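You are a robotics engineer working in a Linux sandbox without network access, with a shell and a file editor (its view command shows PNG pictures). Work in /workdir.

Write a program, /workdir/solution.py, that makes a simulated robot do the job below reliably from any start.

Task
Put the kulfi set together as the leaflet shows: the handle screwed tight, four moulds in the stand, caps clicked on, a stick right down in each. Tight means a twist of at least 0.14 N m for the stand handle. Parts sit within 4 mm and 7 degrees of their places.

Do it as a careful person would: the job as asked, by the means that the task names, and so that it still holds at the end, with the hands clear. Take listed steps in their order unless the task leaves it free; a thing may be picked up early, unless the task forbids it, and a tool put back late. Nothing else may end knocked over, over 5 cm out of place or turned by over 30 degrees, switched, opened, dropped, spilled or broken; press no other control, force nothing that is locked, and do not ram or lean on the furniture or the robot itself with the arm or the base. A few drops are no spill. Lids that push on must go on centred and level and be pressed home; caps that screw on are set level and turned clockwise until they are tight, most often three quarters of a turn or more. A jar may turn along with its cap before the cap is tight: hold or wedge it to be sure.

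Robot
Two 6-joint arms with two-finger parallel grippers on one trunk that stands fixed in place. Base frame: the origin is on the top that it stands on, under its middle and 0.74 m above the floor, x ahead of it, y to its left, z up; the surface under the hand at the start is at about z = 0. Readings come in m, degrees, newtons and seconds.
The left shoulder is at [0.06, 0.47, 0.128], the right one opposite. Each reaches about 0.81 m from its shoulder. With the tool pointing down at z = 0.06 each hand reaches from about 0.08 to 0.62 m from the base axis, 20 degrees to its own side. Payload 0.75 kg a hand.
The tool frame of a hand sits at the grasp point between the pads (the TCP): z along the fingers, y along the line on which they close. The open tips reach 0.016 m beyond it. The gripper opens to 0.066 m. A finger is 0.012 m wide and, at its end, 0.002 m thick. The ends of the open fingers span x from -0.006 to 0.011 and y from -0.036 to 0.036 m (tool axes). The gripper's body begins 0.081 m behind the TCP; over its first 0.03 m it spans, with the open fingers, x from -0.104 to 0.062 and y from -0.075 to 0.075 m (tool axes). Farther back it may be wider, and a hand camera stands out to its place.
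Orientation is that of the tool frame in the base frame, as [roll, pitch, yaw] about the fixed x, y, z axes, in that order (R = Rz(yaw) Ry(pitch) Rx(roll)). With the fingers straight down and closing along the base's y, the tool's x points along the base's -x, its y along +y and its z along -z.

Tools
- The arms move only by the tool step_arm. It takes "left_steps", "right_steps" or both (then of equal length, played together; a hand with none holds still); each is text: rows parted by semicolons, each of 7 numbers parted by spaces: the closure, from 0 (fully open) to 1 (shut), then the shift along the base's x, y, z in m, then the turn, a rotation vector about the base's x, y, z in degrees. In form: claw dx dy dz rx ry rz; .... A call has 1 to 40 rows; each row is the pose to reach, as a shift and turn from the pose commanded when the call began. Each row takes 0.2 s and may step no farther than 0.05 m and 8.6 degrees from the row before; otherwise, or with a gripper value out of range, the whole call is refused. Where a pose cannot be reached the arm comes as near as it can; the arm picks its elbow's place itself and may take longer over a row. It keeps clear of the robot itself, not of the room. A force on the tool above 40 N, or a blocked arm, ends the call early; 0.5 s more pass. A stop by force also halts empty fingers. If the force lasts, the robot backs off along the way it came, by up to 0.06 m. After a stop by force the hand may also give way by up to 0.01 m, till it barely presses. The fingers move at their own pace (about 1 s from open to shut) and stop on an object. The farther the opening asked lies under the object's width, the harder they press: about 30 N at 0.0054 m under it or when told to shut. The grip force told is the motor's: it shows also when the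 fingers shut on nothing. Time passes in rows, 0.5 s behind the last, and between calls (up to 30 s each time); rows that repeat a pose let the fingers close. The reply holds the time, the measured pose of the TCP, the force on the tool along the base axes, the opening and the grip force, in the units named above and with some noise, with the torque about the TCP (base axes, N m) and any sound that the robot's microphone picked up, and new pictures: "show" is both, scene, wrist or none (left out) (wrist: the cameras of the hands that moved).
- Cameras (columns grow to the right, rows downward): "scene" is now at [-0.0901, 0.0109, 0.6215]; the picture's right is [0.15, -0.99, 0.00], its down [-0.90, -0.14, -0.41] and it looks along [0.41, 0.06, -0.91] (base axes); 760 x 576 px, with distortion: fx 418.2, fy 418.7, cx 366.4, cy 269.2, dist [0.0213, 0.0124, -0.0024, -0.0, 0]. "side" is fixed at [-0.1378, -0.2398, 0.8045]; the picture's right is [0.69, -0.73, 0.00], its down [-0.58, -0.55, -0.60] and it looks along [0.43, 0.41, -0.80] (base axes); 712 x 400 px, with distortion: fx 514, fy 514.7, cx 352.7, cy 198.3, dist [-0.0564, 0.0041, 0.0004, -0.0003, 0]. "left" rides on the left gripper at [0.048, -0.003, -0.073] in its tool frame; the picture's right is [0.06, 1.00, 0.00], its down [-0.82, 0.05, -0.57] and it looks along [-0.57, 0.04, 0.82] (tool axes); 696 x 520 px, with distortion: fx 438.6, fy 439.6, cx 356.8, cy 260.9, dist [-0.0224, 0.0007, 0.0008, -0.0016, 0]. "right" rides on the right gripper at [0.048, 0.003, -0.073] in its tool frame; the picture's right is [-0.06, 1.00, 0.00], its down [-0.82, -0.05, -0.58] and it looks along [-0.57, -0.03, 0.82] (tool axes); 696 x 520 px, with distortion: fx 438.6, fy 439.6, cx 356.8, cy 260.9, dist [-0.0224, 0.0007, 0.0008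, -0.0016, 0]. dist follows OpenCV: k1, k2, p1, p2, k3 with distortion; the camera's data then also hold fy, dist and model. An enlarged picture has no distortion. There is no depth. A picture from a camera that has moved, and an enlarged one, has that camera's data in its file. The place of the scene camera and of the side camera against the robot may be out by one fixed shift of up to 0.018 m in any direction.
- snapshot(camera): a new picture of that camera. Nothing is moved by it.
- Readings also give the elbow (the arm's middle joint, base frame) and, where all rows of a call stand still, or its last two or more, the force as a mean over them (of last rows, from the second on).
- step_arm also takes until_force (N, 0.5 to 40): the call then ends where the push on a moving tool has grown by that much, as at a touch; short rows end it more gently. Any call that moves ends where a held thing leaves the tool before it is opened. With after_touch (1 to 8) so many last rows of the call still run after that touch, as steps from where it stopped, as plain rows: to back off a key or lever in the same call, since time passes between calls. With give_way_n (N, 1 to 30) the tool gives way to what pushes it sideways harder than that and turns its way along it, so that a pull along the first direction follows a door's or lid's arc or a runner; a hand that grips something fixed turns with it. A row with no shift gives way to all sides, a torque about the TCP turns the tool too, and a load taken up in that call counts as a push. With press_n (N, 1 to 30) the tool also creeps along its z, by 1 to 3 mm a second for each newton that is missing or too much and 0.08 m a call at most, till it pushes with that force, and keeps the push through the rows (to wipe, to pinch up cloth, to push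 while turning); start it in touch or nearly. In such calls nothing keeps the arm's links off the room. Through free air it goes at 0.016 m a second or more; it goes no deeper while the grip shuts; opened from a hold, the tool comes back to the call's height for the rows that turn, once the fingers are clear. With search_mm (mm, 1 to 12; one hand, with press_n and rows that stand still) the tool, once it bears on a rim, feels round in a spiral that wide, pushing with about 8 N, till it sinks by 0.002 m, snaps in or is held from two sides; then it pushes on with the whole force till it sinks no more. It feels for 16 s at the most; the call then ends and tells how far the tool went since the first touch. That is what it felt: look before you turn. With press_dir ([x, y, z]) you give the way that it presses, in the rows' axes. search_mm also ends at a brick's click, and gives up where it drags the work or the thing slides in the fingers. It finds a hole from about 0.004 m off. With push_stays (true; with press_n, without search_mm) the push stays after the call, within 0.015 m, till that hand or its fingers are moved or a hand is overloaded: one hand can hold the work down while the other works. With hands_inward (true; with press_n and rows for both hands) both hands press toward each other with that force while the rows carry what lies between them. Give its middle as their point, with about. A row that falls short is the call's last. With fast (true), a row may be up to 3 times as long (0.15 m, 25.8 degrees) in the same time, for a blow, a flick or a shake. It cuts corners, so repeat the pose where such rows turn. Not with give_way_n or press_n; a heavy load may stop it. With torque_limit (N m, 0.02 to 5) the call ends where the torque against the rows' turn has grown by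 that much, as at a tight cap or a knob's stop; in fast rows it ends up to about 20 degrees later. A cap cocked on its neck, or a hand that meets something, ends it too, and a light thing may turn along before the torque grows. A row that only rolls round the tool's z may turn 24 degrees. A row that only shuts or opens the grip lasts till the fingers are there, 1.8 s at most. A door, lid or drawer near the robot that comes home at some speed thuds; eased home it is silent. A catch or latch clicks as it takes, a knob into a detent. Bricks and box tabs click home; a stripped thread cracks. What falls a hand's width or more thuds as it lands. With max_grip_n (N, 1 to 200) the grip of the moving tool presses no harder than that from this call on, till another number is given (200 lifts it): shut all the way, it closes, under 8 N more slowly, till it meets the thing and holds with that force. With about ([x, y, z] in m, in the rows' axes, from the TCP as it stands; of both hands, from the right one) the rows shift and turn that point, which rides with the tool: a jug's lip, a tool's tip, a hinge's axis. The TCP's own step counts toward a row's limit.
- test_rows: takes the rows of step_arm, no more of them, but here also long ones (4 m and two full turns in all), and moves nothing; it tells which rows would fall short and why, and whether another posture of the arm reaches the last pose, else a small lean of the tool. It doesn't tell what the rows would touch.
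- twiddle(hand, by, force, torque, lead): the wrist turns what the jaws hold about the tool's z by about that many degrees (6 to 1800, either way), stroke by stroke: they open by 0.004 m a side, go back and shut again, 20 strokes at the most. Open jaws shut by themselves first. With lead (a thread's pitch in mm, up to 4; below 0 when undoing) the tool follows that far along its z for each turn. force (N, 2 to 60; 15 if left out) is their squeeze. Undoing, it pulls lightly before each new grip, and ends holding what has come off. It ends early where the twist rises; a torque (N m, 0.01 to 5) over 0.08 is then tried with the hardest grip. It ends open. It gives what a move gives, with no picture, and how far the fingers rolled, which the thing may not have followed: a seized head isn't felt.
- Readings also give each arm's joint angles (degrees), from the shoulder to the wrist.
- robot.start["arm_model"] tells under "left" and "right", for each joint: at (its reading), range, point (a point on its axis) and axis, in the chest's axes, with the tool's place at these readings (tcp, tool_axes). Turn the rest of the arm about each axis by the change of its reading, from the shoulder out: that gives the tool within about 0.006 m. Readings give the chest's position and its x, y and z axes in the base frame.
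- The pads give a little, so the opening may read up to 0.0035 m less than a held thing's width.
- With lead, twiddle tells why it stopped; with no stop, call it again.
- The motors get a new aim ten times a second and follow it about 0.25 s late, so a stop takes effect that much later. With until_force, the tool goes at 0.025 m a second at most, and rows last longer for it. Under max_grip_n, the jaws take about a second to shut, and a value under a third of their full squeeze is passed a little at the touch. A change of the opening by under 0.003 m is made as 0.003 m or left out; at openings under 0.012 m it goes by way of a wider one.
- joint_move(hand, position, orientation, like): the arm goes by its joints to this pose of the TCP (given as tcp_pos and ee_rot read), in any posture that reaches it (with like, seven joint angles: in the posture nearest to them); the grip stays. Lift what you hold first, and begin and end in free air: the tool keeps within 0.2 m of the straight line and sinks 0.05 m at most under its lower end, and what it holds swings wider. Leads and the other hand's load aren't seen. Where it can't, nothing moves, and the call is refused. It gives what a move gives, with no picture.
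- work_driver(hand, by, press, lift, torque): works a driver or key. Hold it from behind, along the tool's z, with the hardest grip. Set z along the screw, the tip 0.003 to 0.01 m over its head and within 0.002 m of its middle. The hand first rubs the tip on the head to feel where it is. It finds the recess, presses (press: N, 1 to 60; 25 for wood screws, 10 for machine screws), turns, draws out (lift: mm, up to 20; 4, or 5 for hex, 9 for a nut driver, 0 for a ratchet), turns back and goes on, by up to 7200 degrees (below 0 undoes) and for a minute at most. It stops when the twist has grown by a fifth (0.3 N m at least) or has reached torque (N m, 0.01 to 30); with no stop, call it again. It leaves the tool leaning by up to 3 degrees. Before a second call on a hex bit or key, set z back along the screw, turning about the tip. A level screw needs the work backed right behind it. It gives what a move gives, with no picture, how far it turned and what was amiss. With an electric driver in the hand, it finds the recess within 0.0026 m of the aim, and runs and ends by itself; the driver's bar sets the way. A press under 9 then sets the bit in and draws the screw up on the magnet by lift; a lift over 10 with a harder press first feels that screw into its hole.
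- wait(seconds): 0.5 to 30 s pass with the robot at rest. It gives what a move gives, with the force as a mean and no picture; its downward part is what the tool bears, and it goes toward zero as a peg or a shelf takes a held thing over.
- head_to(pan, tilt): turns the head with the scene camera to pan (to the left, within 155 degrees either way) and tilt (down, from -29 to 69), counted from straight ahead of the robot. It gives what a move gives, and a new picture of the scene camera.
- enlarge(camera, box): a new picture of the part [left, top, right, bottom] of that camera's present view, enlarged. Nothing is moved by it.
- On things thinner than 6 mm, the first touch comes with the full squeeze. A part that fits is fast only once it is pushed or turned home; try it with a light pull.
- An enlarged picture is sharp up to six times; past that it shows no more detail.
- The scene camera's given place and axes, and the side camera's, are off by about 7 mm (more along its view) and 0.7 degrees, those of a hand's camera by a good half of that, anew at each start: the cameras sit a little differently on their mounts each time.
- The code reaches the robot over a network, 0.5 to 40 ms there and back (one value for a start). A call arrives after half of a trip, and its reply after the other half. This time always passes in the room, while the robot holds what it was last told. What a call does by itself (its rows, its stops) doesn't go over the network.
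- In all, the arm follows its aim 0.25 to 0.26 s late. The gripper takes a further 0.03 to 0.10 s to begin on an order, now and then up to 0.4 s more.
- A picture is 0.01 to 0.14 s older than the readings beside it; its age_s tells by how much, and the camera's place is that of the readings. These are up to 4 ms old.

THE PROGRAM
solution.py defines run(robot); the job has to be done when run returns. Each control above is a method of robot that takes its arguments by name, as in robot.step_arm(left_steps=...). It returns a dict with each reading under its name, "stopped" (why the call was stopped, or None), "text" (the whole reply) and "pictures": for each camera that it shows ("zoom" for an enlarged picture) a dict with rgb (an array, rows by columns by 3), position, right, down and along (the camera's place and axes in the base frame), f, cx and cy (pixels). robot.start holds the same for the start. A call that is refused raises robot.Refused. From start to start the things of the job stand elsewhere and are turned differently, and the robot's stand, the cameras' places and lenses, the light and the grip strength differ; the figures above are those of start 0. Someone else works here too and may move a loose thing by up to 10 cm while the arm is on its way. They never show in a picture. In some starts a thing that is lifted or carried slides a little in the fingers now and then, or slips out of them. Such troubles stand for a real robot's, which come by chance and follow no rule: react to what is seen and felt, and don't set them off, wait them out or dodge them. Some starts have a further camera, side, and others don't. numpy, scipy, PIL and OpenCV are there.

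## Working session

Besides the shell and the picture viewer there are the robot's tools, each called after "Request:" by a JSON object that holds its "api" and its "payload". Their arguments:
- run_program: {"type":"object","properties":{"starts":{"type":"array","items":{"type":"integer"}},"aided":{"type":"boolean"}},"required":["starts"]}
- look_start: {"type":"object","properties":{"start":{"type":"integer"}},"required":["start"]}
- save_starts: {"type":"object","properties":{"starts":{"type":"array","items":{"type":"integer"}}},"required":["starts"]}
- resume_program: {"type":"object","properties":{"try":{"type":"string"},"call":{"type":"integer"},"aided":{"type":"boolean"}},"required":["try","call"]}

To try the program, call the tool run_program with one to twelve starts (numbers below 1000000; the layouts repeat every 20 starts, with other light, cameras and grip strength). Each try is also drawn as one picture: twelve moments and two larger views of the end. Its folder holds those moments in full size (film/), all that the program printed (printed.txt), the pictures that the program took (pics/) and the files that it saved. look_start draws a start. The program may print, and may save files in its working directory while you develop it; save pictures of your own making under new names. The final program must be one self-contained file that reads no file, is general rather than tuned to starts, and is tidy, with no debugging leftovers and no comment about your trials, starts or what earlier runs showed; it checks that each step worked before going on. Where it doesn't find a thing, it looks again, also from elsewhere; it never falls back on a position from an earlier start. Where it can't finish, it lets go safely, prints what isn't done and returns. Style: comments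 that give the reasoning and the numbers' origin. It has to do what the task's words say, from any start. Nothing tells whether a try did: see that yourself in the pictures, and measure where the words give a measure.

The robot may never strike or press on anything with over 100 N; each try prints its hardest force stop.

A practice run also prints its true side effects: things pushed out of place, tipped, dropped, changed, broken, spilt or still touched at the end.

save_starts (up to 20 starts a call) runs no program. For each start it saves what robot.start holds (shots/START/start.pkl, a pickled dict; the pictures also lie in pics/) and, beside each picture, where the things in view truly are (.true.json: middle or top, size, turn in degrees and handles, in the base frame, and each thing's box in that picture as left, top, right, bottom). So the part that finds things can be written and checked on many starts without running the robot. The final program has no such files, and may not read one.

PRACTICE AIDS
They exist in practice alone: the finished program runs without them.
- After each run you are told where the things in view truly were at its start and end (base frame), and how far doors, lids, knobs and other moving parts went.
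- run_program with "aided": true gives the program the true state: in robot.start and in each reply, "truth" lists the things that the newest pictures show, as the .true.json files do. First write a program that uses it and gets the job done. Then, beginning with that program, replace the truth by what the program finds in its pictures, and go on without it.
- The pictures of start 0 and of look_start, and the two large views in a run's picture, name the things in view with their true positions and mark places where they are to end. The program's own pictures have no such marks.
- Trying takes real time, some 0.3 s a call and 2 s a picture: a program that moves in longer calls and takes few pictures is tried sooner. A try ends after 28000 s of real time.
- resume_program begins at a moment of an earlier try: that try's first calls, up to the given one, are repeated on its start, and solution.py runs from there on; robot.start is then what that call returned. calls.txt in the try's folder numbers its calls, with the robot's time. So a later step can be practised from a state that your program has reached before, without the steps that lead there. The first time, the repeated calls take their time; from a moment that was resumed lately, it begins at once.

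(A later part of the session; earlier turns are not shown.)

```bash
cd /workdir && cat src/p5*.py src/p6*.py
```

```text
# ---------------------------------------------------------------------------------------------
# Finding things on the table: colour tells roughly where, edges tell exactly what and how
# ---------------------------------------------------------------------------------------------

def lying(height, slope=0):
    """On its side along x, its foot's middle at this height (mm) and its axis rising by the slope."""
    return pose(rot((90 - slope) * DEG * Y), height * MM * Z)


def stands_up(T):
    return abs(T[2, 2]) > 0.95


def each_way(rests, degrees):
    return [spin(a * DEG) @ T for T in rests for a in ([0] if stands_up(T) else degrees)]


def leaning(shape, slope):
    """With its lower end on the ground and its axis rising by the slope."""
    return lifted(lying(0, slope), -place(lying(0, slope), shape.skin)[:, 2].min())


# The ways in which a part can come to rest on a flat top follow from its profile.
RESTS = {'handle': [np.eye(4), lying(9.5, 2.3)], 'mould': [lying(11, 7), np.eye(4), lying(88, -90)],
         'cap': [np.eye(4), lying(23.8), lying(22, -90)], 'stick': [lying(2.5)]}
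LIES = {kind: each_way(rests, range(0, 360, 10)) for kind, rests in RESTS.items()}
LIES['stick'] = each_way(RESTS['stick'], range(0, 180, 4))
LIES['stand'] = [spin(a * DEG) for a in range(0, 360, 10)]
LIES['cap tray'] = [spin(a * DEG) for a in range(0, 360, 4)]
LIES['mould tray'] = [spin(a * DEG) for a in range(-88, 89, 4)]
LIES['leaflet'] = each_way([lying(3, 60)], range(-21, 22, 3))
# A part that was dropped may also have come to lean on something.
LEANS = {kind: each_way([leaning(SHAPES[kind], slope) for slope in slopes], range(0, 360, step))
         for kind, slopes, step in (('handle', (-45, -20, 25, 50), 10), ('mould', (-45, -20, 30, 55), 12),
                                    ('cap', (-64, 35, 65), 30), ('stick', (15, 35, 60), 5))}
# Each thing's own colour comes first, then those of what it may carry or show inside.
COLOURS = {'cap tray': ('wood', 'red'), 'mould tray': ('wood', 'steel'), 'stand': ('steel', 'red'),
           'handle': ('black',), 'mould': ('steel', 'black'), 'cap': ('red',), 'stick': ('wood',)}


def colour_cues(view, ground):
    """Where the picture has each colour. Judging against the table takes out light and colour cast."""
    table = view.pixels(ground[ground[:, 2] == 0])
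    table = table[view.inside(table)].astype(int)
    if len(table) < 20:
        raise Trouble('the table is out of sight')
    red, green, blue = np.moveaxis((view.rgb + 1) / np.median(view.rgb[table[:, 1], table[:, 0]], axis=0), 2, 0)
    cues = {'steel': (blue > 1.07 * red) & (green > 0.3), 'black': (red < 0.42) & (red < 1.25 * blue),
            'red': red > 1.9 * green, 'wood': (red > 1.25 * blue) & (red < 1.9 * green)}
    return {colour: cue & ~view.masked for colour, cue in cues.items()}


def places_by_colour(view, shape, rests, ground, cue, count):
    """For each way to rest, the few places where the shape would cover most of the cue."""
    # Only a patch of about the shape's size counts, not a whole wall of that colour.
    near, wide = (cv2.blur(cue.astype(np.float32), (int(size / view.pixel_size(ground.mean(axis=0))) | 1,) * 2)
                  for size in (GRID, 3 * shape.size))
    cue = near - wide
    skin = shape.skin[np.linspace(0, len(shape.skin) - 1, 23).astype(int)]
    for rest in rests:
        rest = shift(-place(rest, shape.middle) * (1, 1, 0)) @ rest
        pixels = view.pixels(ground[:, None] + place(rest, shape.middle + 0.9 * (skin - shape.middle)))
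        cover = cv2.remap(cue, pixels.astype(np.float32), None, cv2.INTER_NEAREST).mean(axis=1)
        for _ in range(count):
            best = cover.argmax()
            if cover[best] > 0.1:
                yield shift(ground[best]) @ rest
            cover[np.linalg.norm(ground - ground[best], axis=1) < 35 * MM] = 0


def recognise(view, shape, T, others=(), across=10 * MM):
    """Fits a thing that rests about as T says: its height and slope hold, its place and turn less."""
    trust = belief(across, 3 * MM, 2 * DEG, 8 * DEG, pivot=T[:3, :3] @ shape.middle)
    return fit([view], shape, T, trust, others=others, blurs=(6, 4, 3, 2, 1.5, 1))


def find(view, shape, guesses, reach, others, count):
    """Slides the guesses up to `reach` and fits the likeliest; the best comes first."""
    if not guesses:
        return []
    pixels = reach / view.pixel_size(np.mean(guesses, axis=0)[:3, 3])
    found, tried = [], []
    for T in search(view, shape, guesses, pixels, others, shrink=4 if shape.size > 120 * MM else 2):
        middle = place(T, shape.middle)
        if sum(np.linalg.norm(middle - other) < 25 * MM for other in tried) < 4 and len(tried) < 4 * count + 8:
            tried.append(middle)
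            found.append(recognise(view, shape, T, others, min(reach, 10 * MM)))
    return sorted(found, key=evidence, reverse=True)


def confirm(view, shape, guesses, others):
    """The best fit where a thing is expected. Sliding may be led astray, so the first guess is also tried as it is."""
    trust = belief(2 * MM, 2 * MM, 2 * DEG, 2 * DEG, pivot=guesses[0][:3, :3] @ shape.middle)
    unslid = fit([view], shape, guesses[0], trust, others=others, blurs=(2.5, 2, 1.5, 1))
    return max([unslid, *find(view, shape, guesses, 4 * MM, others, 1)], key=evidence)


def triangulate(views, shape, T, others, possible):
    """A part's pose from several pictures, when T is how it seemed to lie in the first of them.

    One picture leaves open how far off the part is, and how it slopes towards that camera.
    """
    middle = place(T, shape.middle)
    ray = unit(middle - views[0].T[:3, 3])
    across = unit(np.cross(ray, T[:3, 2]))
    turned = [turned_about(middle, slope * DEG * across) @ T for slope in range(0, 360, 10)]
    guesses = [shift((height * MM - place(U, shape.skin)[:, 2].min()) / ray[2] * ray) @ U
               for U in turned for height in range(0, 101, 10)]
    slid = [list(slide(view, shape, guesses, 14, others, level=False)) for view in views]
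    merits = np.sum([[merit for merit, _ in row] for row in slid], axis=0)

    def ranked(guesses):
        """Fits as free as these find some 60 % of their edges by chance."""
        fits = [fit(views, shape, U, belief(10 * MM, 10 * MM, 10 * DEG, 10 * DEG, pivot=U[:3, :3] @ shape.middle),
                    others=others, blurs=(8, 6, 4, 3, 2, 1.5)) for U in guesses]
        return sorted(fits, key=lambda found: (possible(found.T), evidence(found, 0.6)), reverse=True)

    order = np.argsort(-merits)
    likeliest = [*order[:4], *itertools.islice((i for i in order[4:] if possible(guesses[i])), 4)]
    fits = ranked([T] + [row[i][1] for row in slid[1:] for i in likeliest])
    # Only its ends tell where a long thing lies along its axis, and they pull from close by alone.
    return ranked([found.T @ shift(along * shape.height * Z) for found in fits[:2]
                   for along in np.linspace(-0.24, 0.24, 9)])[0]


# ---------------------------------------------------------------------------------------------
# The work cell: getting about, and knowing what is where
# ---------------------------------------------------------------------------------------------

COUNTS = {'leaflet': 1, 'cap tray': 1, 'mould tray': 1, 'stand': 1, 'handle': 1, 'mould': 4, 'cap': 4, 'stick': 4}
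# The share of a thing's edges that a picture has to show: midway between true and chance fits.
SURE = {'leaflet': 0.5, 'cap tray': 0.5, 'mould tray': 0.5, 'stand': 0.58, 'handle': 0.6, 'mould': 0.62,
        'cap': 0.58, 'stick': 0.55}


def levelled(view, shape, T, others=()):
    """The pose of a thing that stands flat on the table, from a looser fit."""
    middle = place(T, shape.middle)
    T = on_table(shift(view.on_level(view.pixels(middle), shape.middle[2]) - middle) @ T)
    return fit([view], shape, T, belief(10 * MM, 0.01 * MM, 0.01 * DEG, 5 * DEG), others=others, blurs=(3, 2, 1.5)).T


class Cell:
    def __init__(self, robot):
        self.link = Link(robot)
        self.arms = Arm(self.link, 'left'), Arm(self.link, 'right')
        self.room = Room(self.arms)
        self.head, self.gazes = None, itertools.cycle(GAZES)
        self.calibrated = False
        self.overview = None    # the head's latest picture of the whole table
        self.earlier = None     # the last such picture in which all things were accounted for
        self.homes = []         # the things as they were in it
        self.ghosts = []        # things that a picture seemed to show, and a closer one did not
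        self.doubts = []        # things that a hand did not find as they seemed

    def go(self, arm, q, margin=WIDE):
        """Only one arm is out at a time."""
        self.park(self.room.other(arm))
        arm.travel(self.room.route(arm, q, margin))

    def park(self, arm):
        if np.abs(arm.rest_posture() - arm.joints()).max() > 8 * DEG:
            arm.travel(self.room.route(arm, arm.rest_posture(), 2 * WIDE))
            arm.anchor()

    def begin(self):
        """Nothing has been seen yet, so each arm draws in and up before it swings aside."""
        for arm in self.arms:
            arm.travel([arm.rest_posture(heading_of(arm.tool()[:3, 3] - arm.shoulder)), arm.rest_posture()])
            arm.anchor()
        self.head = Head(self.link, *next(self.gazes))

    def head_view(self, point=None, radius=None):
        view = self.head.panorama() if point is None else self.head.close_up(point, radius)
        for arm in self.arms:
            arm.mask(view)
        return view

    # -- finding things

    def survey(self):
        """Looks over the table afresh: first where things were or belong, then everywhere."""
        room = self.room
        self.overview = None    # frees its memory first
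        view = self.overview = self.head_view()
        if self.earlier is not None:
            # Ten grey levels are well above the grain, which the blur has taken down further.
            view.changed = np.abs(cv2.blur(view.rgb - self.earlier, (3, 3))).max(axis=2) > 10
        loose = [part for part in room.parts if not part.arm and part.seat is None]
        known, room.parts = room.parts, room.besides(*loose)
        moved = [part for part in loose if not any(map(part.is_like, self.homes))]
        for kind in COUNTS:
            if kind == 'stand':
                self.find_stand(view)
            else:
                self.seek(view, kind, [part.T for part in moved if part.kind == kind])
            if kind not in SEATS and not room.all(kind):
                room.parts = known      # to keep clear of, until a better look
                if not self.calibrated:
                    self.head = Head(self.link, *next(self.gazes))
                raise Trouble(f'the {kind} is not to be seen')
        if (self.calibrated and len(room.parts) == sum(COUNTS.values())
                and not any(part.stray or part.arm for part in room.parts)):
            self.earlier, self.homes = cv2.convertScaleAbs(view.rgb), [copy.copy(part) for part in room.parts]

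    def candidates(self, view, kind, shape, hints):
        """Where the picture shows this kind of thing, the likeliest first; `hints` are lists of guesses."""
        others = [] if kind == 'stand' else self.room.parts

        def ranked(fits, least):
            """The farthest stick shows a dozen edge points beyond chance; much less tells nothing."""
            note('ranked', kind, *[f'{share:.2f}/{n} {ps(T)}' for T, share, n in sorted(fits, key=evidence, reverse=True)[:6]])
            return [found.T for found in sorted(fits, key=evidence, reverse=True)
                    if found.share > least and evidence(found) > 8]

        hinted = [confirm(view, shape, guesses, others) for guesses in hints]
        yield from ranked(hinted, SURE[kind] + 0.08)
        # A poorer fit has to hold its own against the rest of the picture, though with a head start.
        fits = [Fit(T, share + 0.08, count) for T, share, count in hinted if share > SURE[kind]]
        fits += [confirm(view, shape, guesses, others) for guesses in self.room.askew(kind)]
        yield from ranked(fits + self.search_all_over(view, kind, shape, others), SURE[kind])

    def search_all_over(self, view, kind, shape, others):
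        ground = self.room.ground()
        if kind not in COLOURS:
            coarse = ground[(np.round(ground[:, :2] / GRID) % 6 == 0).all(axis=1)]
            return find(view, shape, [shift(spot) @ T for spot in coarse for T in LIES[kind]], 4 * GRID, others, 1)
        by_change = kind in SEATS and view.changed is not None
        unexplained = view.changed.copy() if by_change else np.ones_like(view.masked)
        for part in others:
            if part.kind in COLOURS and COLOURS[part.kind][0] in COLOURS[kind]:
                # A stick has the trays' colour: on their floors it shows only as a change.
                for body in part.shape.boxes[1:] if by_change and 'tray' in part.kind else [part.shape.skin]:
                    unexplained &= ~view.silhouette(place(part.T, body), 4)
        cues = colour_cues(view, ground)
        cue = unexplained & np.any([cues[colour] for colour in COLOURS[kind]], axis=0)
        missing, rests = max(1, COUNTS[kind] - len(self.room.all(kind))), LIES[kind]
        if kind in SEATS and self.homes:
            view, rests = view.focused(unexplained), rests + LEANS[kind]
        guesses = list(places_by_colour(view, shape, rests, ground, cue, missing + 2))
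        # What is mostly hidden has so few edges that they may all be found by chance.
        return [found for found in find(view, shape, guesses, 2 * GRID, others, missing)
                if view.shows(place(found.T, shape.skin), others).mean() > 0.35]

    def find_stand(self, view):
        room, shape = self.room, self.room.assembly()
        hints = [[room.stand.T @ T for T in LIES['stand']]] if room.stand else []
        T = next(self.candidates(view, 'stand', shape, hints), None)
        if T is None:
            return
        room.stand = room.stand or Part('stand', T)
        # A quarter turn changes its looks by little: that has to be worth more than a stick's edges.
        unturned = max((T @ spin(a * DEG) for a in (0, 90, 180, 270)), key=lambda U: U[:3, 0] @ room.stand.T[:3, 0])
        if evidence(recognise(view, shape, unturned)) > evidence(recognise(view, shape, T)) - 20:
            T = unturned
        room.move_stand(levelled(view, shape, T))
        room.parts.append(room.stand)
        # What is loose on the stand and in plain view has to be there still.
        for part in room.seated():
            if not part.fast and not (part.kind == 'mould' and room.on_seat('cap', part.seat)):
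                T, share, _ = recognise(view, part.shape, part.T, room.besides(part), 2 * MM)
                note('seated', part.kind, part.seat, round(share, 2), gs(part.T, T))
                if 0 < share < SURE[part.kind] - 0.1:
                    room.parts.remove(part)

    def seek(self, view, kind, last_seen=()):
        """Adds the things of this kind that the picture shows, until none is missing."""
        room, shape = self.room, SHAPES[kind]
        if len(room.all(kind)) == COUNTS[kind]:
            return
        usual = room.holders(kind) + [room.seat_pose(kind, seat) for seat in room.free_seats(kind)]
        usual += [home.T for home in self.homes if home.kind == kind and home.seat is None]
        for T in self.candidates(view, kind, shape, [[T] for T in [*usual, *last_seen]]):
            part = Part(kind, levelled(view, shape, T) if 'tray' in kind else T)
            if any(np.linalg.norm(part.centre() - other.centre()) < 25 * MM for other in room.all(kind)):
                continue
            if kind in SEATS and (self.homes or room.holders(kind)):
                if any(map(part.is_like, self.ghosts)) or not self.is_borne_out(part):
                    note('rejected', kind, ps(T))
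                    continue
                if any(map(part.is_like, self.doubts)) or not any(part.is_like(Part(kind, U)) for U in usual):
                    part.stray = view
            part.seat = None if part.stray else room.seat_of(part)
            note('seek', kind, ps(T), part.seat, 'stray' if part.stray else '')
            room.parts.append(part)
            if len(room.all(kind)) == COUNTS[kind]:
                return

    def is_borne_out(self, part):
        """A part is where it was before, or else the head's picture has changed wherever it would show.

        That tells it from the trays' rims and from the drawings on the leaflet.
        """
        view, shape = self.overview, part.shape
        if view.changed is None or any(map(part.is_like, self.homes)):
            return True
        points = place(part.T, shape.middle + 0.7 * (shape.skin - shape.middle))
        shown = view.shows(points, self.room.parts)
        return shown.mean() < 0.3 or view.at(view.changed, points[shown]).mean() > 0.4

    def look_at(self, points, others=(), views=()):
        """A hand's picture from where most of these points show, and from another side than these views."""
        middle = points.mean(axis=0)

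        def merit(stance):
            arm, q = stance
            eye = (arm.tool(q) @ arm.mount())[:3, 3]
            apart = min([angle_between(eye - middle, view.T[:3, 3] - middle) for view in views] + [50 * DEG])
            return apart * (0.1 + in_sight(eye, points, others).mean())

        for arm in sorted(self.arms, key=lambda arm: np.linalg.norm(middle - arm.shoulder)):
            postures = viewpoints(self.room, arm, middle, 0.22)
            if len(postures):
                self.go(*max(((arm, q) for q in postures), key=merit), 2 * WIDE)
                arm.jaws(OPEN)
                return arm.look()
        raise Trouble(f'no hand can look at {middle.round(2)}')

    def look_around(self, kind):
        """Searches the table with the hands' cameras, first round the stand, which hides the most."""
        room, spots = self.room, self.room.ground()
        squares = np.array(list(itertools.product((0.14, 0.31, 0.48), (-0.4, -0.2, 0, 0.2, 0.4), [0])))
        for square in sorted(squares, key=lambda square: np.linalg.norm(square - room.stand.centre() - 0.06 * X)):
            near = spots[np.abs(spots - square).max(axis=1) < 0.1] + 5 * MM * Z
            if len(near) > 50:
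                self.seek(self.look_at(near[::5], room.parts, [self.overview]), kind)
            if any(part.seat is None for part in room.all(kind)):
                return
        self.earlier, self.ghosts = None, []    # it may have been ruled out wrongly
        raise Trouble(f'a {kind} is nowhere to be seen')

    def examine(self, part):
        """A stray may lean on something in any way, so it is fitted freely to pictures from three sides."""
        others, views = self.room.besides(part), [part.stray]
        for _ in range(2):
            views.append(self.look_at(place(part.T, part.shape.skin), others, views))
        T, share, _ = triangulate(views, part.shape, part.T, others, lambda T: self.room.could_rest(part, T))
        note('examined', part.kind, round(share, 2), ps(part.T), ps(T), place(T, part.shape.middle))
        tell_truth(self)
        if share < 0.68 or not self.room.could_rest(part, T) or any(
                Part(part.kind, T).is_like(other) for other in others if not other.stray):
            self.ghosts.append(Part(part.kind, part.T))
            raise Trouble(f'what looked like a {part.kind} is none')
        part.T, part.stray = T, None
        part.seat = self.room.seat_of(part)

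    def doubt(self, part, reason):
        """The trouble to raise when a part is not as it seemed. If it seems so again, it is examined."""
        self.doubts.append(Part(part.kind, part.T))
        return Trouble(reason)

    def watch_stand(self):
        """Follows small shifts of the stand with the head."""
        room, shape = self.room, self.room.assembly()
        view = self.head_view(place(room.stand.T, shape.middle), 0.11)
        held = [part for part in room.parts if part.arm]
        T, share, _ = recognise(view, shape, room.stand.T, held)
        T = levelled(view, shape, T, held)
        moved = np.linalg.norm(gap(room.stand.T, T)[:3])
        note('watch stand', round(share, 2), gs(room.stand.T, T))
        if share < SURE['stand'] or moved > 8 * MM:
            raise Trouble('the stand is not where it was')
        room.move_stand(T)
        return moved

    # -- calibration

    def calibrate(self):
        room, stand = self.room, self.room.stand
        self.watch_stand()
        as_seen = stand.T
        sightings, fingertips = {arm: [] for arm in self.arms}, {}
        try:
            for arm in self.arms:
                views = []
                for q in most_telling(arm, viewpoints(room, arm, stand.centre(), 0.17), 7):
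                    self.go(arm, q, 2.5 * WIDE)
                    self.link.call('wait', seconds=0.5)
                    views.append(arm.look())
                    T = stand_seen(views[-1], stand.T)
                    if T is not None:
                        sightings[arm].append((arm.joints(), inv(views[-1].T) @ T))
                        solve_errors(self.arms, stand, sightings, fingertips)
                if len(sightings[arm]) < 5:
                    raise Trouble(f'the {arm.side} hand does not see the stand')
                fingertips[arm] = fingertips_seen(arm, views)
            self.park(arm)
            misfits = solve_errors(self.arms, stand, sightings, fingertips)
            note('calibration', misfits.round(1), fingertips.values(), stand.T[:3, 3], [(arm.errors / ERROR_SIZES).round(1) for arm in self.arms])
            found, stand.T = stand.T, as_seen
            if self.watch_stand() > 1.5 * MM or np.median(misfits) > 4:
                raise Trouble('the stand has moved while the arms were being calibrated on it')
            stand.T = found
            self.head.calibrate(stand)
        except Trouble:
            for arm in self.arms:
                arm.errors = np.zeros(len(ERROR_SIZES))
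            raise
        self.calibrated = True
        room.parts = [stand]    # all else was placed by a camera that has now been moved
```

```bash
cd /workdir && cat src/p7*.py src/p3*.py
```

```text
# ---------------------------------------------------------------------------------------------
# Taking hold of parts and setting them down
# ---------------------------------------------------------------------------------------------

class Grip:
    """A hold across a part's axis at this height (mm), the fingers leaning by `tilt` from that axis.

    `pad` is the spot between the pads that is put on the axis. The hand looks before it grips, and
    withdraws afterwards, from `back` mm away.
    """

    def __init__(self, height, tilt, width, play=16, pad=(4.3, 0, 9), back=70):
        self.pad = np.array(pad) * MM
        self.in_hand = shift(self.pad) @ inv(pose(hand_axes(0, tilt * DEG), height * MM * Z))
        self.width, self.opening = width * MM, min((width + play) * MM, OPEN)
        self.back = shift(-back * MM * Z)
        self.axial = tilt == 0
        self.by_tips = pad[2] > 12
        self.spoilt = False     # set on a hold that is no good for putting the part into its seat

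    def tool(self, T, near):
        """The tool's pose for a part at T. The part is round: of all sides, the one nearest to `near`."""
        R = (inv(T) @ near @ self.in_hand)[:3, :3]
        return T @ spin(np.arctan2(R[1, 0] - R[0, 1], R[0, 0] + R[1, 1])) @ inv(self.in_hand)


# Straight down on the knob, on the wrist's own axis, so that rolling the hand turns the handle.
KNOB = Grip(111, 0, 27.4, pad=(0, 0, 0), back=35)
# Grips with steep tilts serve to right a part that has fallen over.
GRIPS = {'handle': [KNOB, Grip(111, 20, 27.4), Grip(111, 45, 27.4), Grip(80, 60, 10), Grip(70, 90, 10)],
         'mould': [Grip(72, 30, 39), Grip(72, 45, 39), Grip(62, 60, 37), Grip(62, 75, 37), Grip(50, 90, 34),
                   Grip(44, 135, 33)],
         'cap': [Grip(12.3, tilt, 47.6, play=13) for tilt in (20, 35, 50)]
         + [Grip(7, tilt, 47.6, play=13) for tilt in (-135, 142)],
         'stick': [Grip(120, tilt, 5) for tilt in (45, 60, 75)] + [Grip(90, 90, 5)]
         + [Grip(height, tilt, 5, play=11, pad=(x, 0, z)) for height, tilt, x, z in (
             (118, 90, 4.3, 13), (118, 65, 2, 14), (90, 90, 4.3, 13), (67, 90, 4.3, 13))]}
# The fingertips' lower corners on a cap's top, one each side of its boss.
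PRESSES = [Grip(14, tilt, 27, play=0, pad=(9.3, 0, 15), back=50) for tilt in (15, 30, 45)]
RING_GRIPS = [Grip(48, tilt, 44.6) for tilt in (20, 40)]
LIFT = 45 * MM                  # frees a stick from its hole, 32 mm deep, and a mould from its cradle


def way_up(T):
    """A part that leans a little may be stuck in something, and comes out along its axis."""
    return T[:3, 2] * np.sign(T[2, 2]) if 0.8 < abs(T[2, 2]) < 0.995 else Z


class Hands(Cell):
    def stance(self, arm, T, grip, lift=LIFT, spare=()):
        """The best side from which to hold a part at T, to lift or lower it: the cost and the tool's pose."""
        # The very fingertips are meant to touch down. They pick up what lies right on something,
        # where a stick's axis is 2.5 mm high even if it is seen lower.
        touch = 2.5 * MM * grip.by_tips
        if grip in GRIPS['stick'] and grip.by_tips and lift == LIFT:
            height = self.room.distance(place(T @ inv(grip.in_hand), [grip.pad]), spare)[0]
            if height > 6 * MM:
                return np.inf, None
            touch += max(2.5 * MM - height, 0)
        # A part that lies is taken from above, or nearly so.
        spins = np.arange(0, 360, 10) if abs(T[2, 2]) > 0.6 else np.array([0, -10, 10, -20, 20, -40, 40])
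        spins = spins * DEG + (0 if stands_up(T) else heading_of(-T[2, :3]) - heading_of(grip.in_hand[2, :3]))

        def cost(tool):
            lowest = lifted(tool, touch)
            rate = self.room.rate(arm, [tool @ grip.back, lowest, shift(lift * way_up(T)) @ tool], grip.opening, spare)
            if rate == np.inf or grip.width > 11 * MM:
                return rate
            if stands_up(T):
                return rate + self.poor_view(arm, T, tool, lift)
            # Beside something thin there is room for a tray's rim between the fingers.
            closing = (self.room.gaps(arm, arm.reach(lowest), opening, spare, now=False).min()
                       for opening in np.linspace(grip.width + 3 * MM, grip.opening, 2, endpoint=False))
            return rate if min(closing) > -0.5 * MM else np.inf

        tools = [T @ spin(angle) @ inv(grip.in_hand) for angle in spins]
        return min(((cost(tool), tool) for tool in tools), key=first)

    def poor_view(self, arm, T, tool, lift):
        """The cost of other sticks in line with this one, and of hiding a lifted stick's tip from the head."""
        in_line = sum(abs(place(inv(tool), stick.centre())[1]) < 15 * MM for stick in self.room.all('stick')
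                      if not stick.arm and 25 * MM < np.linalg.norm(stick.T[:3, 3] - T[:3, 3]) < 0.11)
        if lift == LIFT:
            return 1.5 * in_line
        centres, radii = arm.balls(arm.reach(lifted(tool, lift)), 0)
        tip, eye = lifted(T, lift)[:3, 3], self.head.whole.T[:3, 3]
        ray = tip + np.outer(np.arange(30, 330, 8) * MM, unit(eye - tip))
        # The handle hides a little of the stick, the hand all of it.
        free = np.array([self.room.distance(ray).min(), (cdist(ray, centres[0]) - radii).min()])
        return 0.5 * in_line + np.clip(1 - free / (12 * MM), 0, 1) @ (8, 20)

    def sight(self, arm, part, turns=(0,)):
        """A resting part's pose as this hand's camera sees it."""
        view, others = arm.look(), self.room.besides(part)
        # One picture can't tell how high a lying stick is: that stays as it was found from three sides.
        leeway = 0.15 if part.kind == 'stick' and not stands_up(part.T) else 1
        trust = belief(6 * MM, leeway * 2 * MM, leeway * 2 * DEG, 8 * DEG, pivot=part.centre() - part.T[:3, 3])
        slid = search(view, part.shape, [part.T @ spin(turn * DEG) for turn in turns], 50, others)
        T, share, _ = max((fit([view], part.shape, T, trust, others=others, blurs=(8, 6, 4, 3, 2, 1.5, 1))
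                           for T in [part.T] + slid[:2]), key=evidence)
        note('sight', part.kind, round(share, 2), gs(part.T, T))
        if share < 0.5:
            part.seat = None
            raise self.doubt(part, f'the {part.kind} is not where it was')
        return T

    def approach(self, arm, part, grip):
        """Brings the open fingers up to a grip, looking on the way; returns the tool's pose for it."""
        arm.jaws(grip.opening)
        for _ in range(3):
            cost, tool = self.stance(arm, part.T, grip, spare=[part])
            if cost == np.inf:
                break
            self.go(arm, arm.reach(tool @ grip.back))
            for back in (grip.back, shift(-22 * MM * Z)):
                if back is not grip.back:
                    arm.way_out = tool @ grip.back
                    arm.glide(tool @ back)
                was = part.centre()
                part.T = self.sight(arm, part)
                tool = grip.tool(part.T, tool)
                if np.linalg.norm(part.centre() - was) > 8 * MM:
                    self.withdraw(arm)
                    break
            else:
                arm.glide(tool @ shift(-10 * MM * Z), 0.03)
                arm.settle(tool @ shift(-10 * MM * Z), grip.pad)
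                return tool
        raise self.doubt(part, f'the {arm.side} hand cannot get at the {part.kind}')

    def withdraw(self, arm):
        way_out, arm.way_out = arm.way_out, None
        if way_out is not None:
            arm.glide(way_out)

    def close_in(self, arm, tool, grip, part):
        """Goes the last bit to a grip and shuts the fingers on it."""
        if grip.by_tips:
            # Something this thin is only caught if the fingertips bear on what it lies on as they shut.
            arm.touch_down(lifted(tool, 4 * MM))
        else:
            arm.glide(tool, 0.02)
            arm.settle(tool, grip.pad, 1.5 * MM)
        if np.linalg.norm(place(tool, grip.pad) - place(arm.tool(), grip.pad)) > (8 if grip.by_tips else 6) * MM:
            raise self.doubt(part, f'the fingers are blocked on their way to the {part.kind}')
        arm.jaws(0)
        note('gripped', part.kind, arm.opening(), gs(tool, arm.tool()))
        # The pads give, so the opening may read up to 3.5 mm less than the width.
        if not max(grip.width - 5 * MM, 1.2 * MM) < arm.opening() < grip.width + 3 * MM:
            closed_to = arm.opening()
            arm.jaws(grip.opening)
            raise self.doubt(part, f'the fingers closed to {closed_to / MM:.0f} mm on the {part.kind}')

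    def take(self, arm, part, grip):
        self.close_in(arm, self.approach(arm, part, grip), grip, part)
        arm.held, part.arm, part.grip, part.seat = part, arm, copy.copy(grip), None
        # The pads have drawn the part, or the hand, onto their middle plane.
        T = inv(arm.tool()) @ part.T
        on_axis = T[:3, 3] + (grip.pad - T[:3, 3]) @ T[:3, 2] * T[:3, 2]
        part.grip.in_hand = (shift(on_axis * (1, 0, 1)) @ pose(swing(T[:3, 2], T[:3, 2] * (1, 0, 1)))
                             @ shift(-on_axis) @ T)
        gripped = arm.tool()
        for height in (LIFT, 75 * MM, 105 * MM):    # out of the stand it is a longer way
            arm.way_out = shift(height * way_up(part.T)) @ gripped
            self.withdraw(arm)
            if self.room.distance(place(arm.tool() @ part.grip.in_hand, part.shape.skin)).min() > 2 * MM:
                break
        self.inspect(arm)
        if part.grip.spoilt:
            arm.glide(gripped, 0.03)
            self.let_go(arm)
            raise Trouble(f'the {part.kind} cannot be made out in the fingers')

    def holds(self, arm):
        return arm.held is not None and arm.opening() > 0.25 * arm.held.grip.width

    def inspect(self, arm):
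        """Measures how the part lies in the hand, for it may have slid."""
        part, tool = arm.held, arm.tool()
        if not self.holds(arm):
            raise Trouble(f'the {part.kind} has slipped from the fingers')
        view, expected, pad = arm.look(), tool @ part.grip.in_hand, place(tool, part.grip.pad)
        # Between flat pads a part can only slide in their plane and turn about their normal.
        trust = belief(3 * MM, 0.7 * MM, 1 * DEG, 5 * DEG, tool[:3, [2, 0, 1]], pad - expected[:3, 3])
        fits = [fit([view], part.shape, expected, trust, blurs=(*wide, 3, 2, 1.5))[:2] for wide in ((), (12, 8, 6, 4))]
        # If it is not plainly there, it is sought near by, and then as far off as the pads can hold it.
        for enough, drops, turns in ((0.68, (-14, -7, 0, 7), (-14, 0, 14)),
                                     (0.58, range(-28, 15, 7), range(-70, 71, 14))):
            if max(fits, key=second)[1] < enough:
                slid = [shift(drop * MM * expected[:3, 2]) @ expected for drop in drops]
                slid = [turned_about(pad, turn * DEG * tool[:3, 1]) @ T for T in slid for turn in turns]
                tried = [fit([view], part.shape, T, trust, blurs=(8, 6, 4, 3, 2, 1.5)) for T in slid]
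                fits += [(T, share - 0.05) for T, share, _ in tried]
        T, share = max(fits, key=second)
        note('in hand', part.kind, round(share, 2), gs(part.grip.in_hand, inv(tool) @ T), arm.opening())
        part.grip.spoilt |= share < 0.45
        part.T = expected if share < 0.45 else T
        part.grip.in_hand = inv(tool) @ part.T

    def carry(self, arm, goal, hover):
        """Takes the held part to this height above its goal."""
        cost, tool = self.stance(arm, goal, arm.held.grip, hover)
        if cost == np.inf:
            raise Trouble(f'the {arm.held.kind} lies badly in the fingers')
        self.go(arm, arm.reach(lifted(tool, hover)))

    def lower(self, arm, goal, entry, axis=Z):
        """Lowers the held part from `entry` above its goal till it bears; False if it is stopped short.

        The arm is soft, so a stage of 16 mm can't press with more than about 10 N.
        """
        grip = arm.held.grip
        tool, foot = grip.tool(goal, arm.tool()), grip.in_hand[:3, 3]
        arm.glide(shift(entry * axis) @ tool, 0.03)
        arm.settle(shift(entry * axis) @ tool, foot)
        for height in np.linspace(entry, 3 * MM, int(entry / (16 * MM)) + 2)[1:]:
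            arm.glide(shift(height * axis) @ tool, 0.02)
            note('down', round(height / MM), gs(shift(height * axis) @ tool, arm.tool()))
            if place(arm.tool(), foot)[2] - goal[2, 3] > height + 8 * MM:
                return False
        arm.press(8, shift(3 * MM * axis) @ tool)
        arm.relax()
        note('landed', gs(tool, arm.tool()))
        return place(arm.tool(), foot)[2] - goal[2, 3] < 6.7 * MM

    def let_go(self, arm):
        part, grip = arm.held, arm.held.grip
        part.T = arm.tool() @ grip.in_hand
        arm.held = part.arm = part.grip = None
        arm.way_out = arm.tool() @ grip.back
        arm.jaws(grip.opening)
        self.withdraw(arm)

    def set_down(self, arm, goal):
        """Puts the held part on the bare table, to be taken up by another grip or the other hand."""
        part = arm.held
        self.carry(arm, goal, LIFT)
        arm.way_out = arm.tool()
        self.inspect(arm)
        self.lower(arm, goal, 14 * MM)
        self.let_go(arm)
        part.T = self.sight(arm, part)

    def put_aside(self, arm):
        """Frees a hand whatever its hold: if the fingers are in the way, it lets go just above the table."""
        rests = self.room.rests(arm.held.kind)
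        for height in np.arange(0, 33, 8) * MM:
            cost, goal = min(((self.stance(arm, lifted(T, height), arm.held.grip)[0], lifted(T, height))
                              for T in rests), key=first)
            if cost < np.inf:
                return self.set_down(arm, goal)
        raise Trouble(f'there is nowhere to put the {arm.held.kind} down')


# ---------------------------------------------------------------------------------------------
# The room: what stands where, and ways round it
# ---------------------------------------------------------------------------------------------

TRUNK = np.array([[-0.125, -0.045, 0], [0.045, 0.045, 0.7]])    # the trunk leans back inside this box
FOOT = 0.105                                                    # the radius of an arm's foot
GRID = 10 * MM
WIDE = 15 * MM                                                  # room kept on the way between places
# The table stands in a corner, under a shelf. The arms keep within the width that they need at
# rest, below the head, and so little beyond the leaflet's middle that they miss the wall behind it.
FARTHEST_ASIDE, HIGHEST, PAST_LEAFLET = 0.65, 0.63, 0.1


class Room:
    def __init__(self, arms):
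        self.arms = arms
        self.at_rest = {arm: arm.balls(arm.rest_posture(), OPEN) for arm in arms}
        self.parts = []
        self.stand = None
        self.random = np.random.default_rng(0)

    def all(self, kind):
        return [part for part in self.parts if part.kind == kind]

    def trays(self):
        return self.all('cap tray') + self.all('mould tray')

    def besides(self, *parts):
        return [part for part in self.parts if part not in parts]

    def other(self, arm):
        return next(a for a in self.arms if a is not arm)

    # -- the stand and what is on it

    def seated(self):
        return [part for part in self.parts if part.seat is not None]

    def on_seat(self, kind, seat):
        return next((part for part in self.all(kind) if part.seat == seat), None)

    def free_seats(self, kind):
        """The moulds come after the handle; a cap needs a mould under it, and a stick a cap."""
        if kind == 'mould' and not self.on_seat('handle', 0):
            return []
        under = {'cap': 'mould', 'stick': 'cap'}.get(kind)
        return [seat for seat in range(len(SEATS.get(kind, ())))
                if not self.on_seat(kind, seat) and (not under or self.on_seat(under, seat))]

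    def seat_pose(self, kind, seat):
        return self.stand.T @ shift(np.array(SEATS[kind][seat]) * MM)

    def seat_of(self, part):
        seats = (seat for seat in self.free_seats(part.kind) if part.sits_on(self.seat_pose(part.kind, seat)))
        return next(seats, None)

    def askew(self, kind):
        """For each free seat, how a part may stick in it: a mould beside its socket, a cap on one side."""
        if kind not in ('mould', 'cap'):
            return []
        pivot = (48 if kind == 'mould' else 5) * MM * Z
        return [[lifted(self.seat_pose(kind, seat), 5 * MM) @ spin(heading * DEG) @ turned_about(pivot, tilt * DEG * X)
                 for heading in range(0, 360, 30) for tilt in (12, 23)] for seat in self.free_seats(kind)]

    def holders(self, kind):
        """The poses that the trays' cradles, holes and peg give to the parts in them."""
        if kind == 'mould':
            return [tray.T @ shift([x * MM, y * MM, 0]) @ lying(30) @ shift(-MOULD.middle)
                    for tray in self.all('mould tray') for x, y in CRADLES]
        return [tray.T @ shift([x * MM, y * MM, 4 * MM])
                for tray in self.all('cap tray') for x, y in {'stick': HOLES, 'handle': [PEG]}.get(kind, ())]

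    def move_stand(self, T):
        move = T @ inv(self.stand.T)
        for part in [self.stand, *self.seated()]:
            part.T = move @ part.T

    def assembly(self):
        """The stand with all that is on it, as one shape."""
        pieces = [(STAND, (0, 0, 0))] + [(part.shape, SEATS[part.kind][part.seat]) for part in self.seated()]
        return Turned([(x + dx, y + dy, [(r, z + dz, flag) for r, z, flag in profile])
                       for shape, (dx, dy, dz) in pieces for x, y, profile in shape.solids],
                      np.concatenate([shape.bulk / MM + (dx, dy, 0, dz, dz) for shape, (dx, dy, dz) in pieces]))

    # -- clearance

    def ground(self):
        """A grid of the spots within reach where a thing could lie: on the table or on a tray's floor."""
        spots = GRID * np.array(list(itertools.product(range(7, 66), range(-60, 61), [0])))
        spots = spots[cdist(spots[:, :2], [arm.shoulder[:2] for arm in self.arms]).min(axis=1) > FOOT + 2 * GRID]
        for tray in self.trays():
            floor = tray.shape.high[0]
            spots[(np.abs(place(inv(tray.T), spots)) < floor).all(axis=1), 2] = floor[2]
        for leaflet in self.all('leaflet'):
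            behind, aside, _ = place(inv(on_table(leaflet.T)), spots).T
            spots = spots[(behind < 0) | (np.abs(aside) > LEAFLET.high[0, 1])]
        return spots

    def distance(self, points, spare=(), table=True):
        """From each point to the nearest thing or wall, or to the table; beyond 0.11 m all is one."""
        back = min((leaflet.centre()[0] + PAST_LEAFLET for leaflet in self.all('leaflet')), default=np.inf)
        nearest = np.minimum(outside(*np.moveaxis(np.maximum(TRUNK[0] - points, points - TRUNK[1]), -1, 0)),
                             ((back, FARTHEST_ASIDE, HIGHEST) - np.abs(points)).min(axis=-1)).clip(max=0.11)
        if table:
            nearest = np.minimum(nearest, points[..., 2])
        for part in self.besides(*spare):
            near = np.linalg.norm(points - part.centre(), axis=-1) - part.shape.size < nearest
            if near.any() and not part.arm:
                nearest[near] = np.minimum(nearest[near], part.shape.distance(place(inv(part.T), points[near])))
        return nearest

    def rests(self, kind):
        """Poses for a part at a few places on the bare table, with room round them and near to both arms."""
        spots = self.ground()
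        spots = spots[(spots[:, 2] == 0) & (spots[:, 0] > 0.115)]
        merit = (4 * self.distance(spots + 10 * MM * Z, table=False).clip(max=0.075)
                 - cdist(spots, [arm.shoulder for arm in self.arms]).max(axis=1))
        chosen = []
        for _ in range(3):
            chosen.append(spots[merit.argmax()])
            merit[np.linalg.norm(spots - chosen[-1], axis=1) < 60 * MM] = -np.inf
        return [shift(spot - place(T, SHAPES[kind].middle) * (1, 1, 0)) @ T
                for spot in chosen for T in each_way(RESTS[kind], range(0, 360, 30))]

    def could_rest(self, part, T):
        """Whether the part stands, or lies with both its halves on something, and is not a tray's rim."""
        skin = place(T, part.shape.skin)
        for tray in self.trays():
            rim = place(tray.T, tray.shape.edges(None, 4 * MM)[0])
            if np.median(cdist(skin, rim).min(axis=1)) < 7 * MM:
                return False
        borne, upper = self.distance(skin, [part]) < 6 * MM, part.shape.skin[:, 2] > part.shape.middle[2]
        return borne.any() if abs(T[2, 2]) > 0.8 else borne[upper].any() and borne[~upper].any()

    def gaps(self, arm, path, opening=None, spare=(), now=True):
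        """How near each ball of the arm comes to anything at each row of a path.

        For a move that is made `now`, the load counts too, and the other arm isn't taken to be at rest.
        """
        path = np.atleast_2d(path)
        centres, radii = arm.balls(path, arm.opening() if opening is None else opening)
        if arm.held and now:
            T = arm.tool(path) @ arm.held.grip.in_hand
            skin = np.einsum('nij,mj->nmi', T[:, :3, :3], arm.held.shape.skin) + T[:, None, :3, 3]
            centres, radii = np.concatenate([skin, centres], axis=1), np.r_[np.zeros(skin.shape[1]), radii]
        apart = self.distance(centres, spare)
        # The hand also has to miss its own arm's foot and shoulder, and all of it the other arm.
        hand = centres[:, :-LIMB_BALLS]
        from_axis = np.linalg.norm(hand[..., :2] - arm.shoulder[:2], axis=-1)
        for radius, top in ((FOOT, 0.07), (0.065, 0.17)):
            apart[:, :-LIMB_BALLS] = np.minimum(apart[:, :-LIMB_BALLS], outside(from_axis - radius, hand[..., 2] - top))
        other = self.other(arm)
        theirs, their_radii = other.balls(other.joints(), other.opening()) if now else self.at_rest[other]
        between = (cdist(centres.reshape(-1, 3), theirs[0]) - their_radii).min(axis=1)
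        return np.minimum(apart, between.reshape(apart.shape)) - radii

    def clearance(self, arm, path, opening=None):
        return self.gaps(arm, path, opening).min(axis=1)

    def rate(self, arm, poses, opening, spare=()):
        """The cost of going straight from pose to pose: infinite if it can't be done, low if roomy."""
        lines = []
        for A, B in zip(poses, poses[1:]):
            lines.append(arm.solve_line(A, B, 2 + int(np.linalg.norm(gap(A, B)[:3]) / (25 * MM))))
            if lines[-1] is None:
                return np.inf
        path = np.concatenate(lines)
        gaps = self.gaps(arm, path, opening, spare, now=False)
        if gaps.min() < -0.5 * MM:
            return np.inf
        reserve = np.minimum(path - arm.low, arm.high - path).min(axis=0)
        return 0.3 * np.exp(-gaps.min(axis=0) / (5 * MM)).sum() + 2 * np.exp(-reserve / (12 * DEG)).sum()

    def route(self, arm, goal, margin=WIDE):
        """Corners of a way in straight joint moves to the goal: the shortest among random ones."""
        ends = np.array([arm.joints(), goal])
        tight = np.minimum(self.clearance(arm, ends) - 1.5 * MM, margin)
        reach = np.array([0.55, 0.55, 0.45, 0.2, 0.25, 0.11])   # m of the hand's travel per radian, at most

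        def free(a, b):
            path = np.linspace(a, b, int(np.linalg.norm((b - a) * reach) / (12 * MM)) + 2)
            # Near an end that is itself in a tight spot, less room has to do.
            from_ends = np.linalg.norm((path[:, None] - ends) * reach, axis=2)
            return (self.clearance(arm, path) >= np.minimum((tight + 0.1 * from_ends).min(axis=1), margin)).all()

        # Most ways lead up and over, or in towards the shoulder: these postures are tried first.
        raised = [arm.solve(shift(inwards * (arm.shoulder - T[:3, 3]) * (1, 1, 0) + height * Z) @ T)
                  for T in arm.tool(ends) for height in (0.04, 0.08, 0.13) for inwards in (0, 0.2)]
        nodes = ends
        seeds = np.array([*ends, arm.rest_posture()] + [q for q in raised if q is not None])
        for spread in (0, 0.03, 0.06, 0.1, 0.2):
            extra = seeds[2:]
            if spread:
                a, b = self.random.choice(seeds, (2, 60))
                extra = a + self.random.uniform(-0.3, 1.3, (60, 1)).clip(0, 1) * (b - a)
                extra += self.random.normal(size=(60, 6)) * spread / np.maximum(reach, 0.3)
            extra = extra.clip(arm.low, arm.high)
            nodes = np.r_[nodes, extra[self.clearance(arm, extra) > 1.2 * margin]]
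            cost = cdist(nodes * reach, nodes * reach) + 0.1
            checked = set()
            for _ in range(200):
                before = dijkstra(cost, indices=0, return_predecessors=True)[1]
                if before[1] < 0:
                    break
                way = [1]
                while way[0] != 0:
                    way.insert(0, before[way[0]])
                for a, b in zip(way, way[1:]):
                    if (a, b) not in checked and not free(nodes[a], nodes[b]):
                        cost[a, b] = cost[b, a] = np.inf
                        break
                    checked.add((a, b))
                else:
                    return nodes[way[1:]]
        raise Trouble(f'the {arm.side} arm finds no free way')
```

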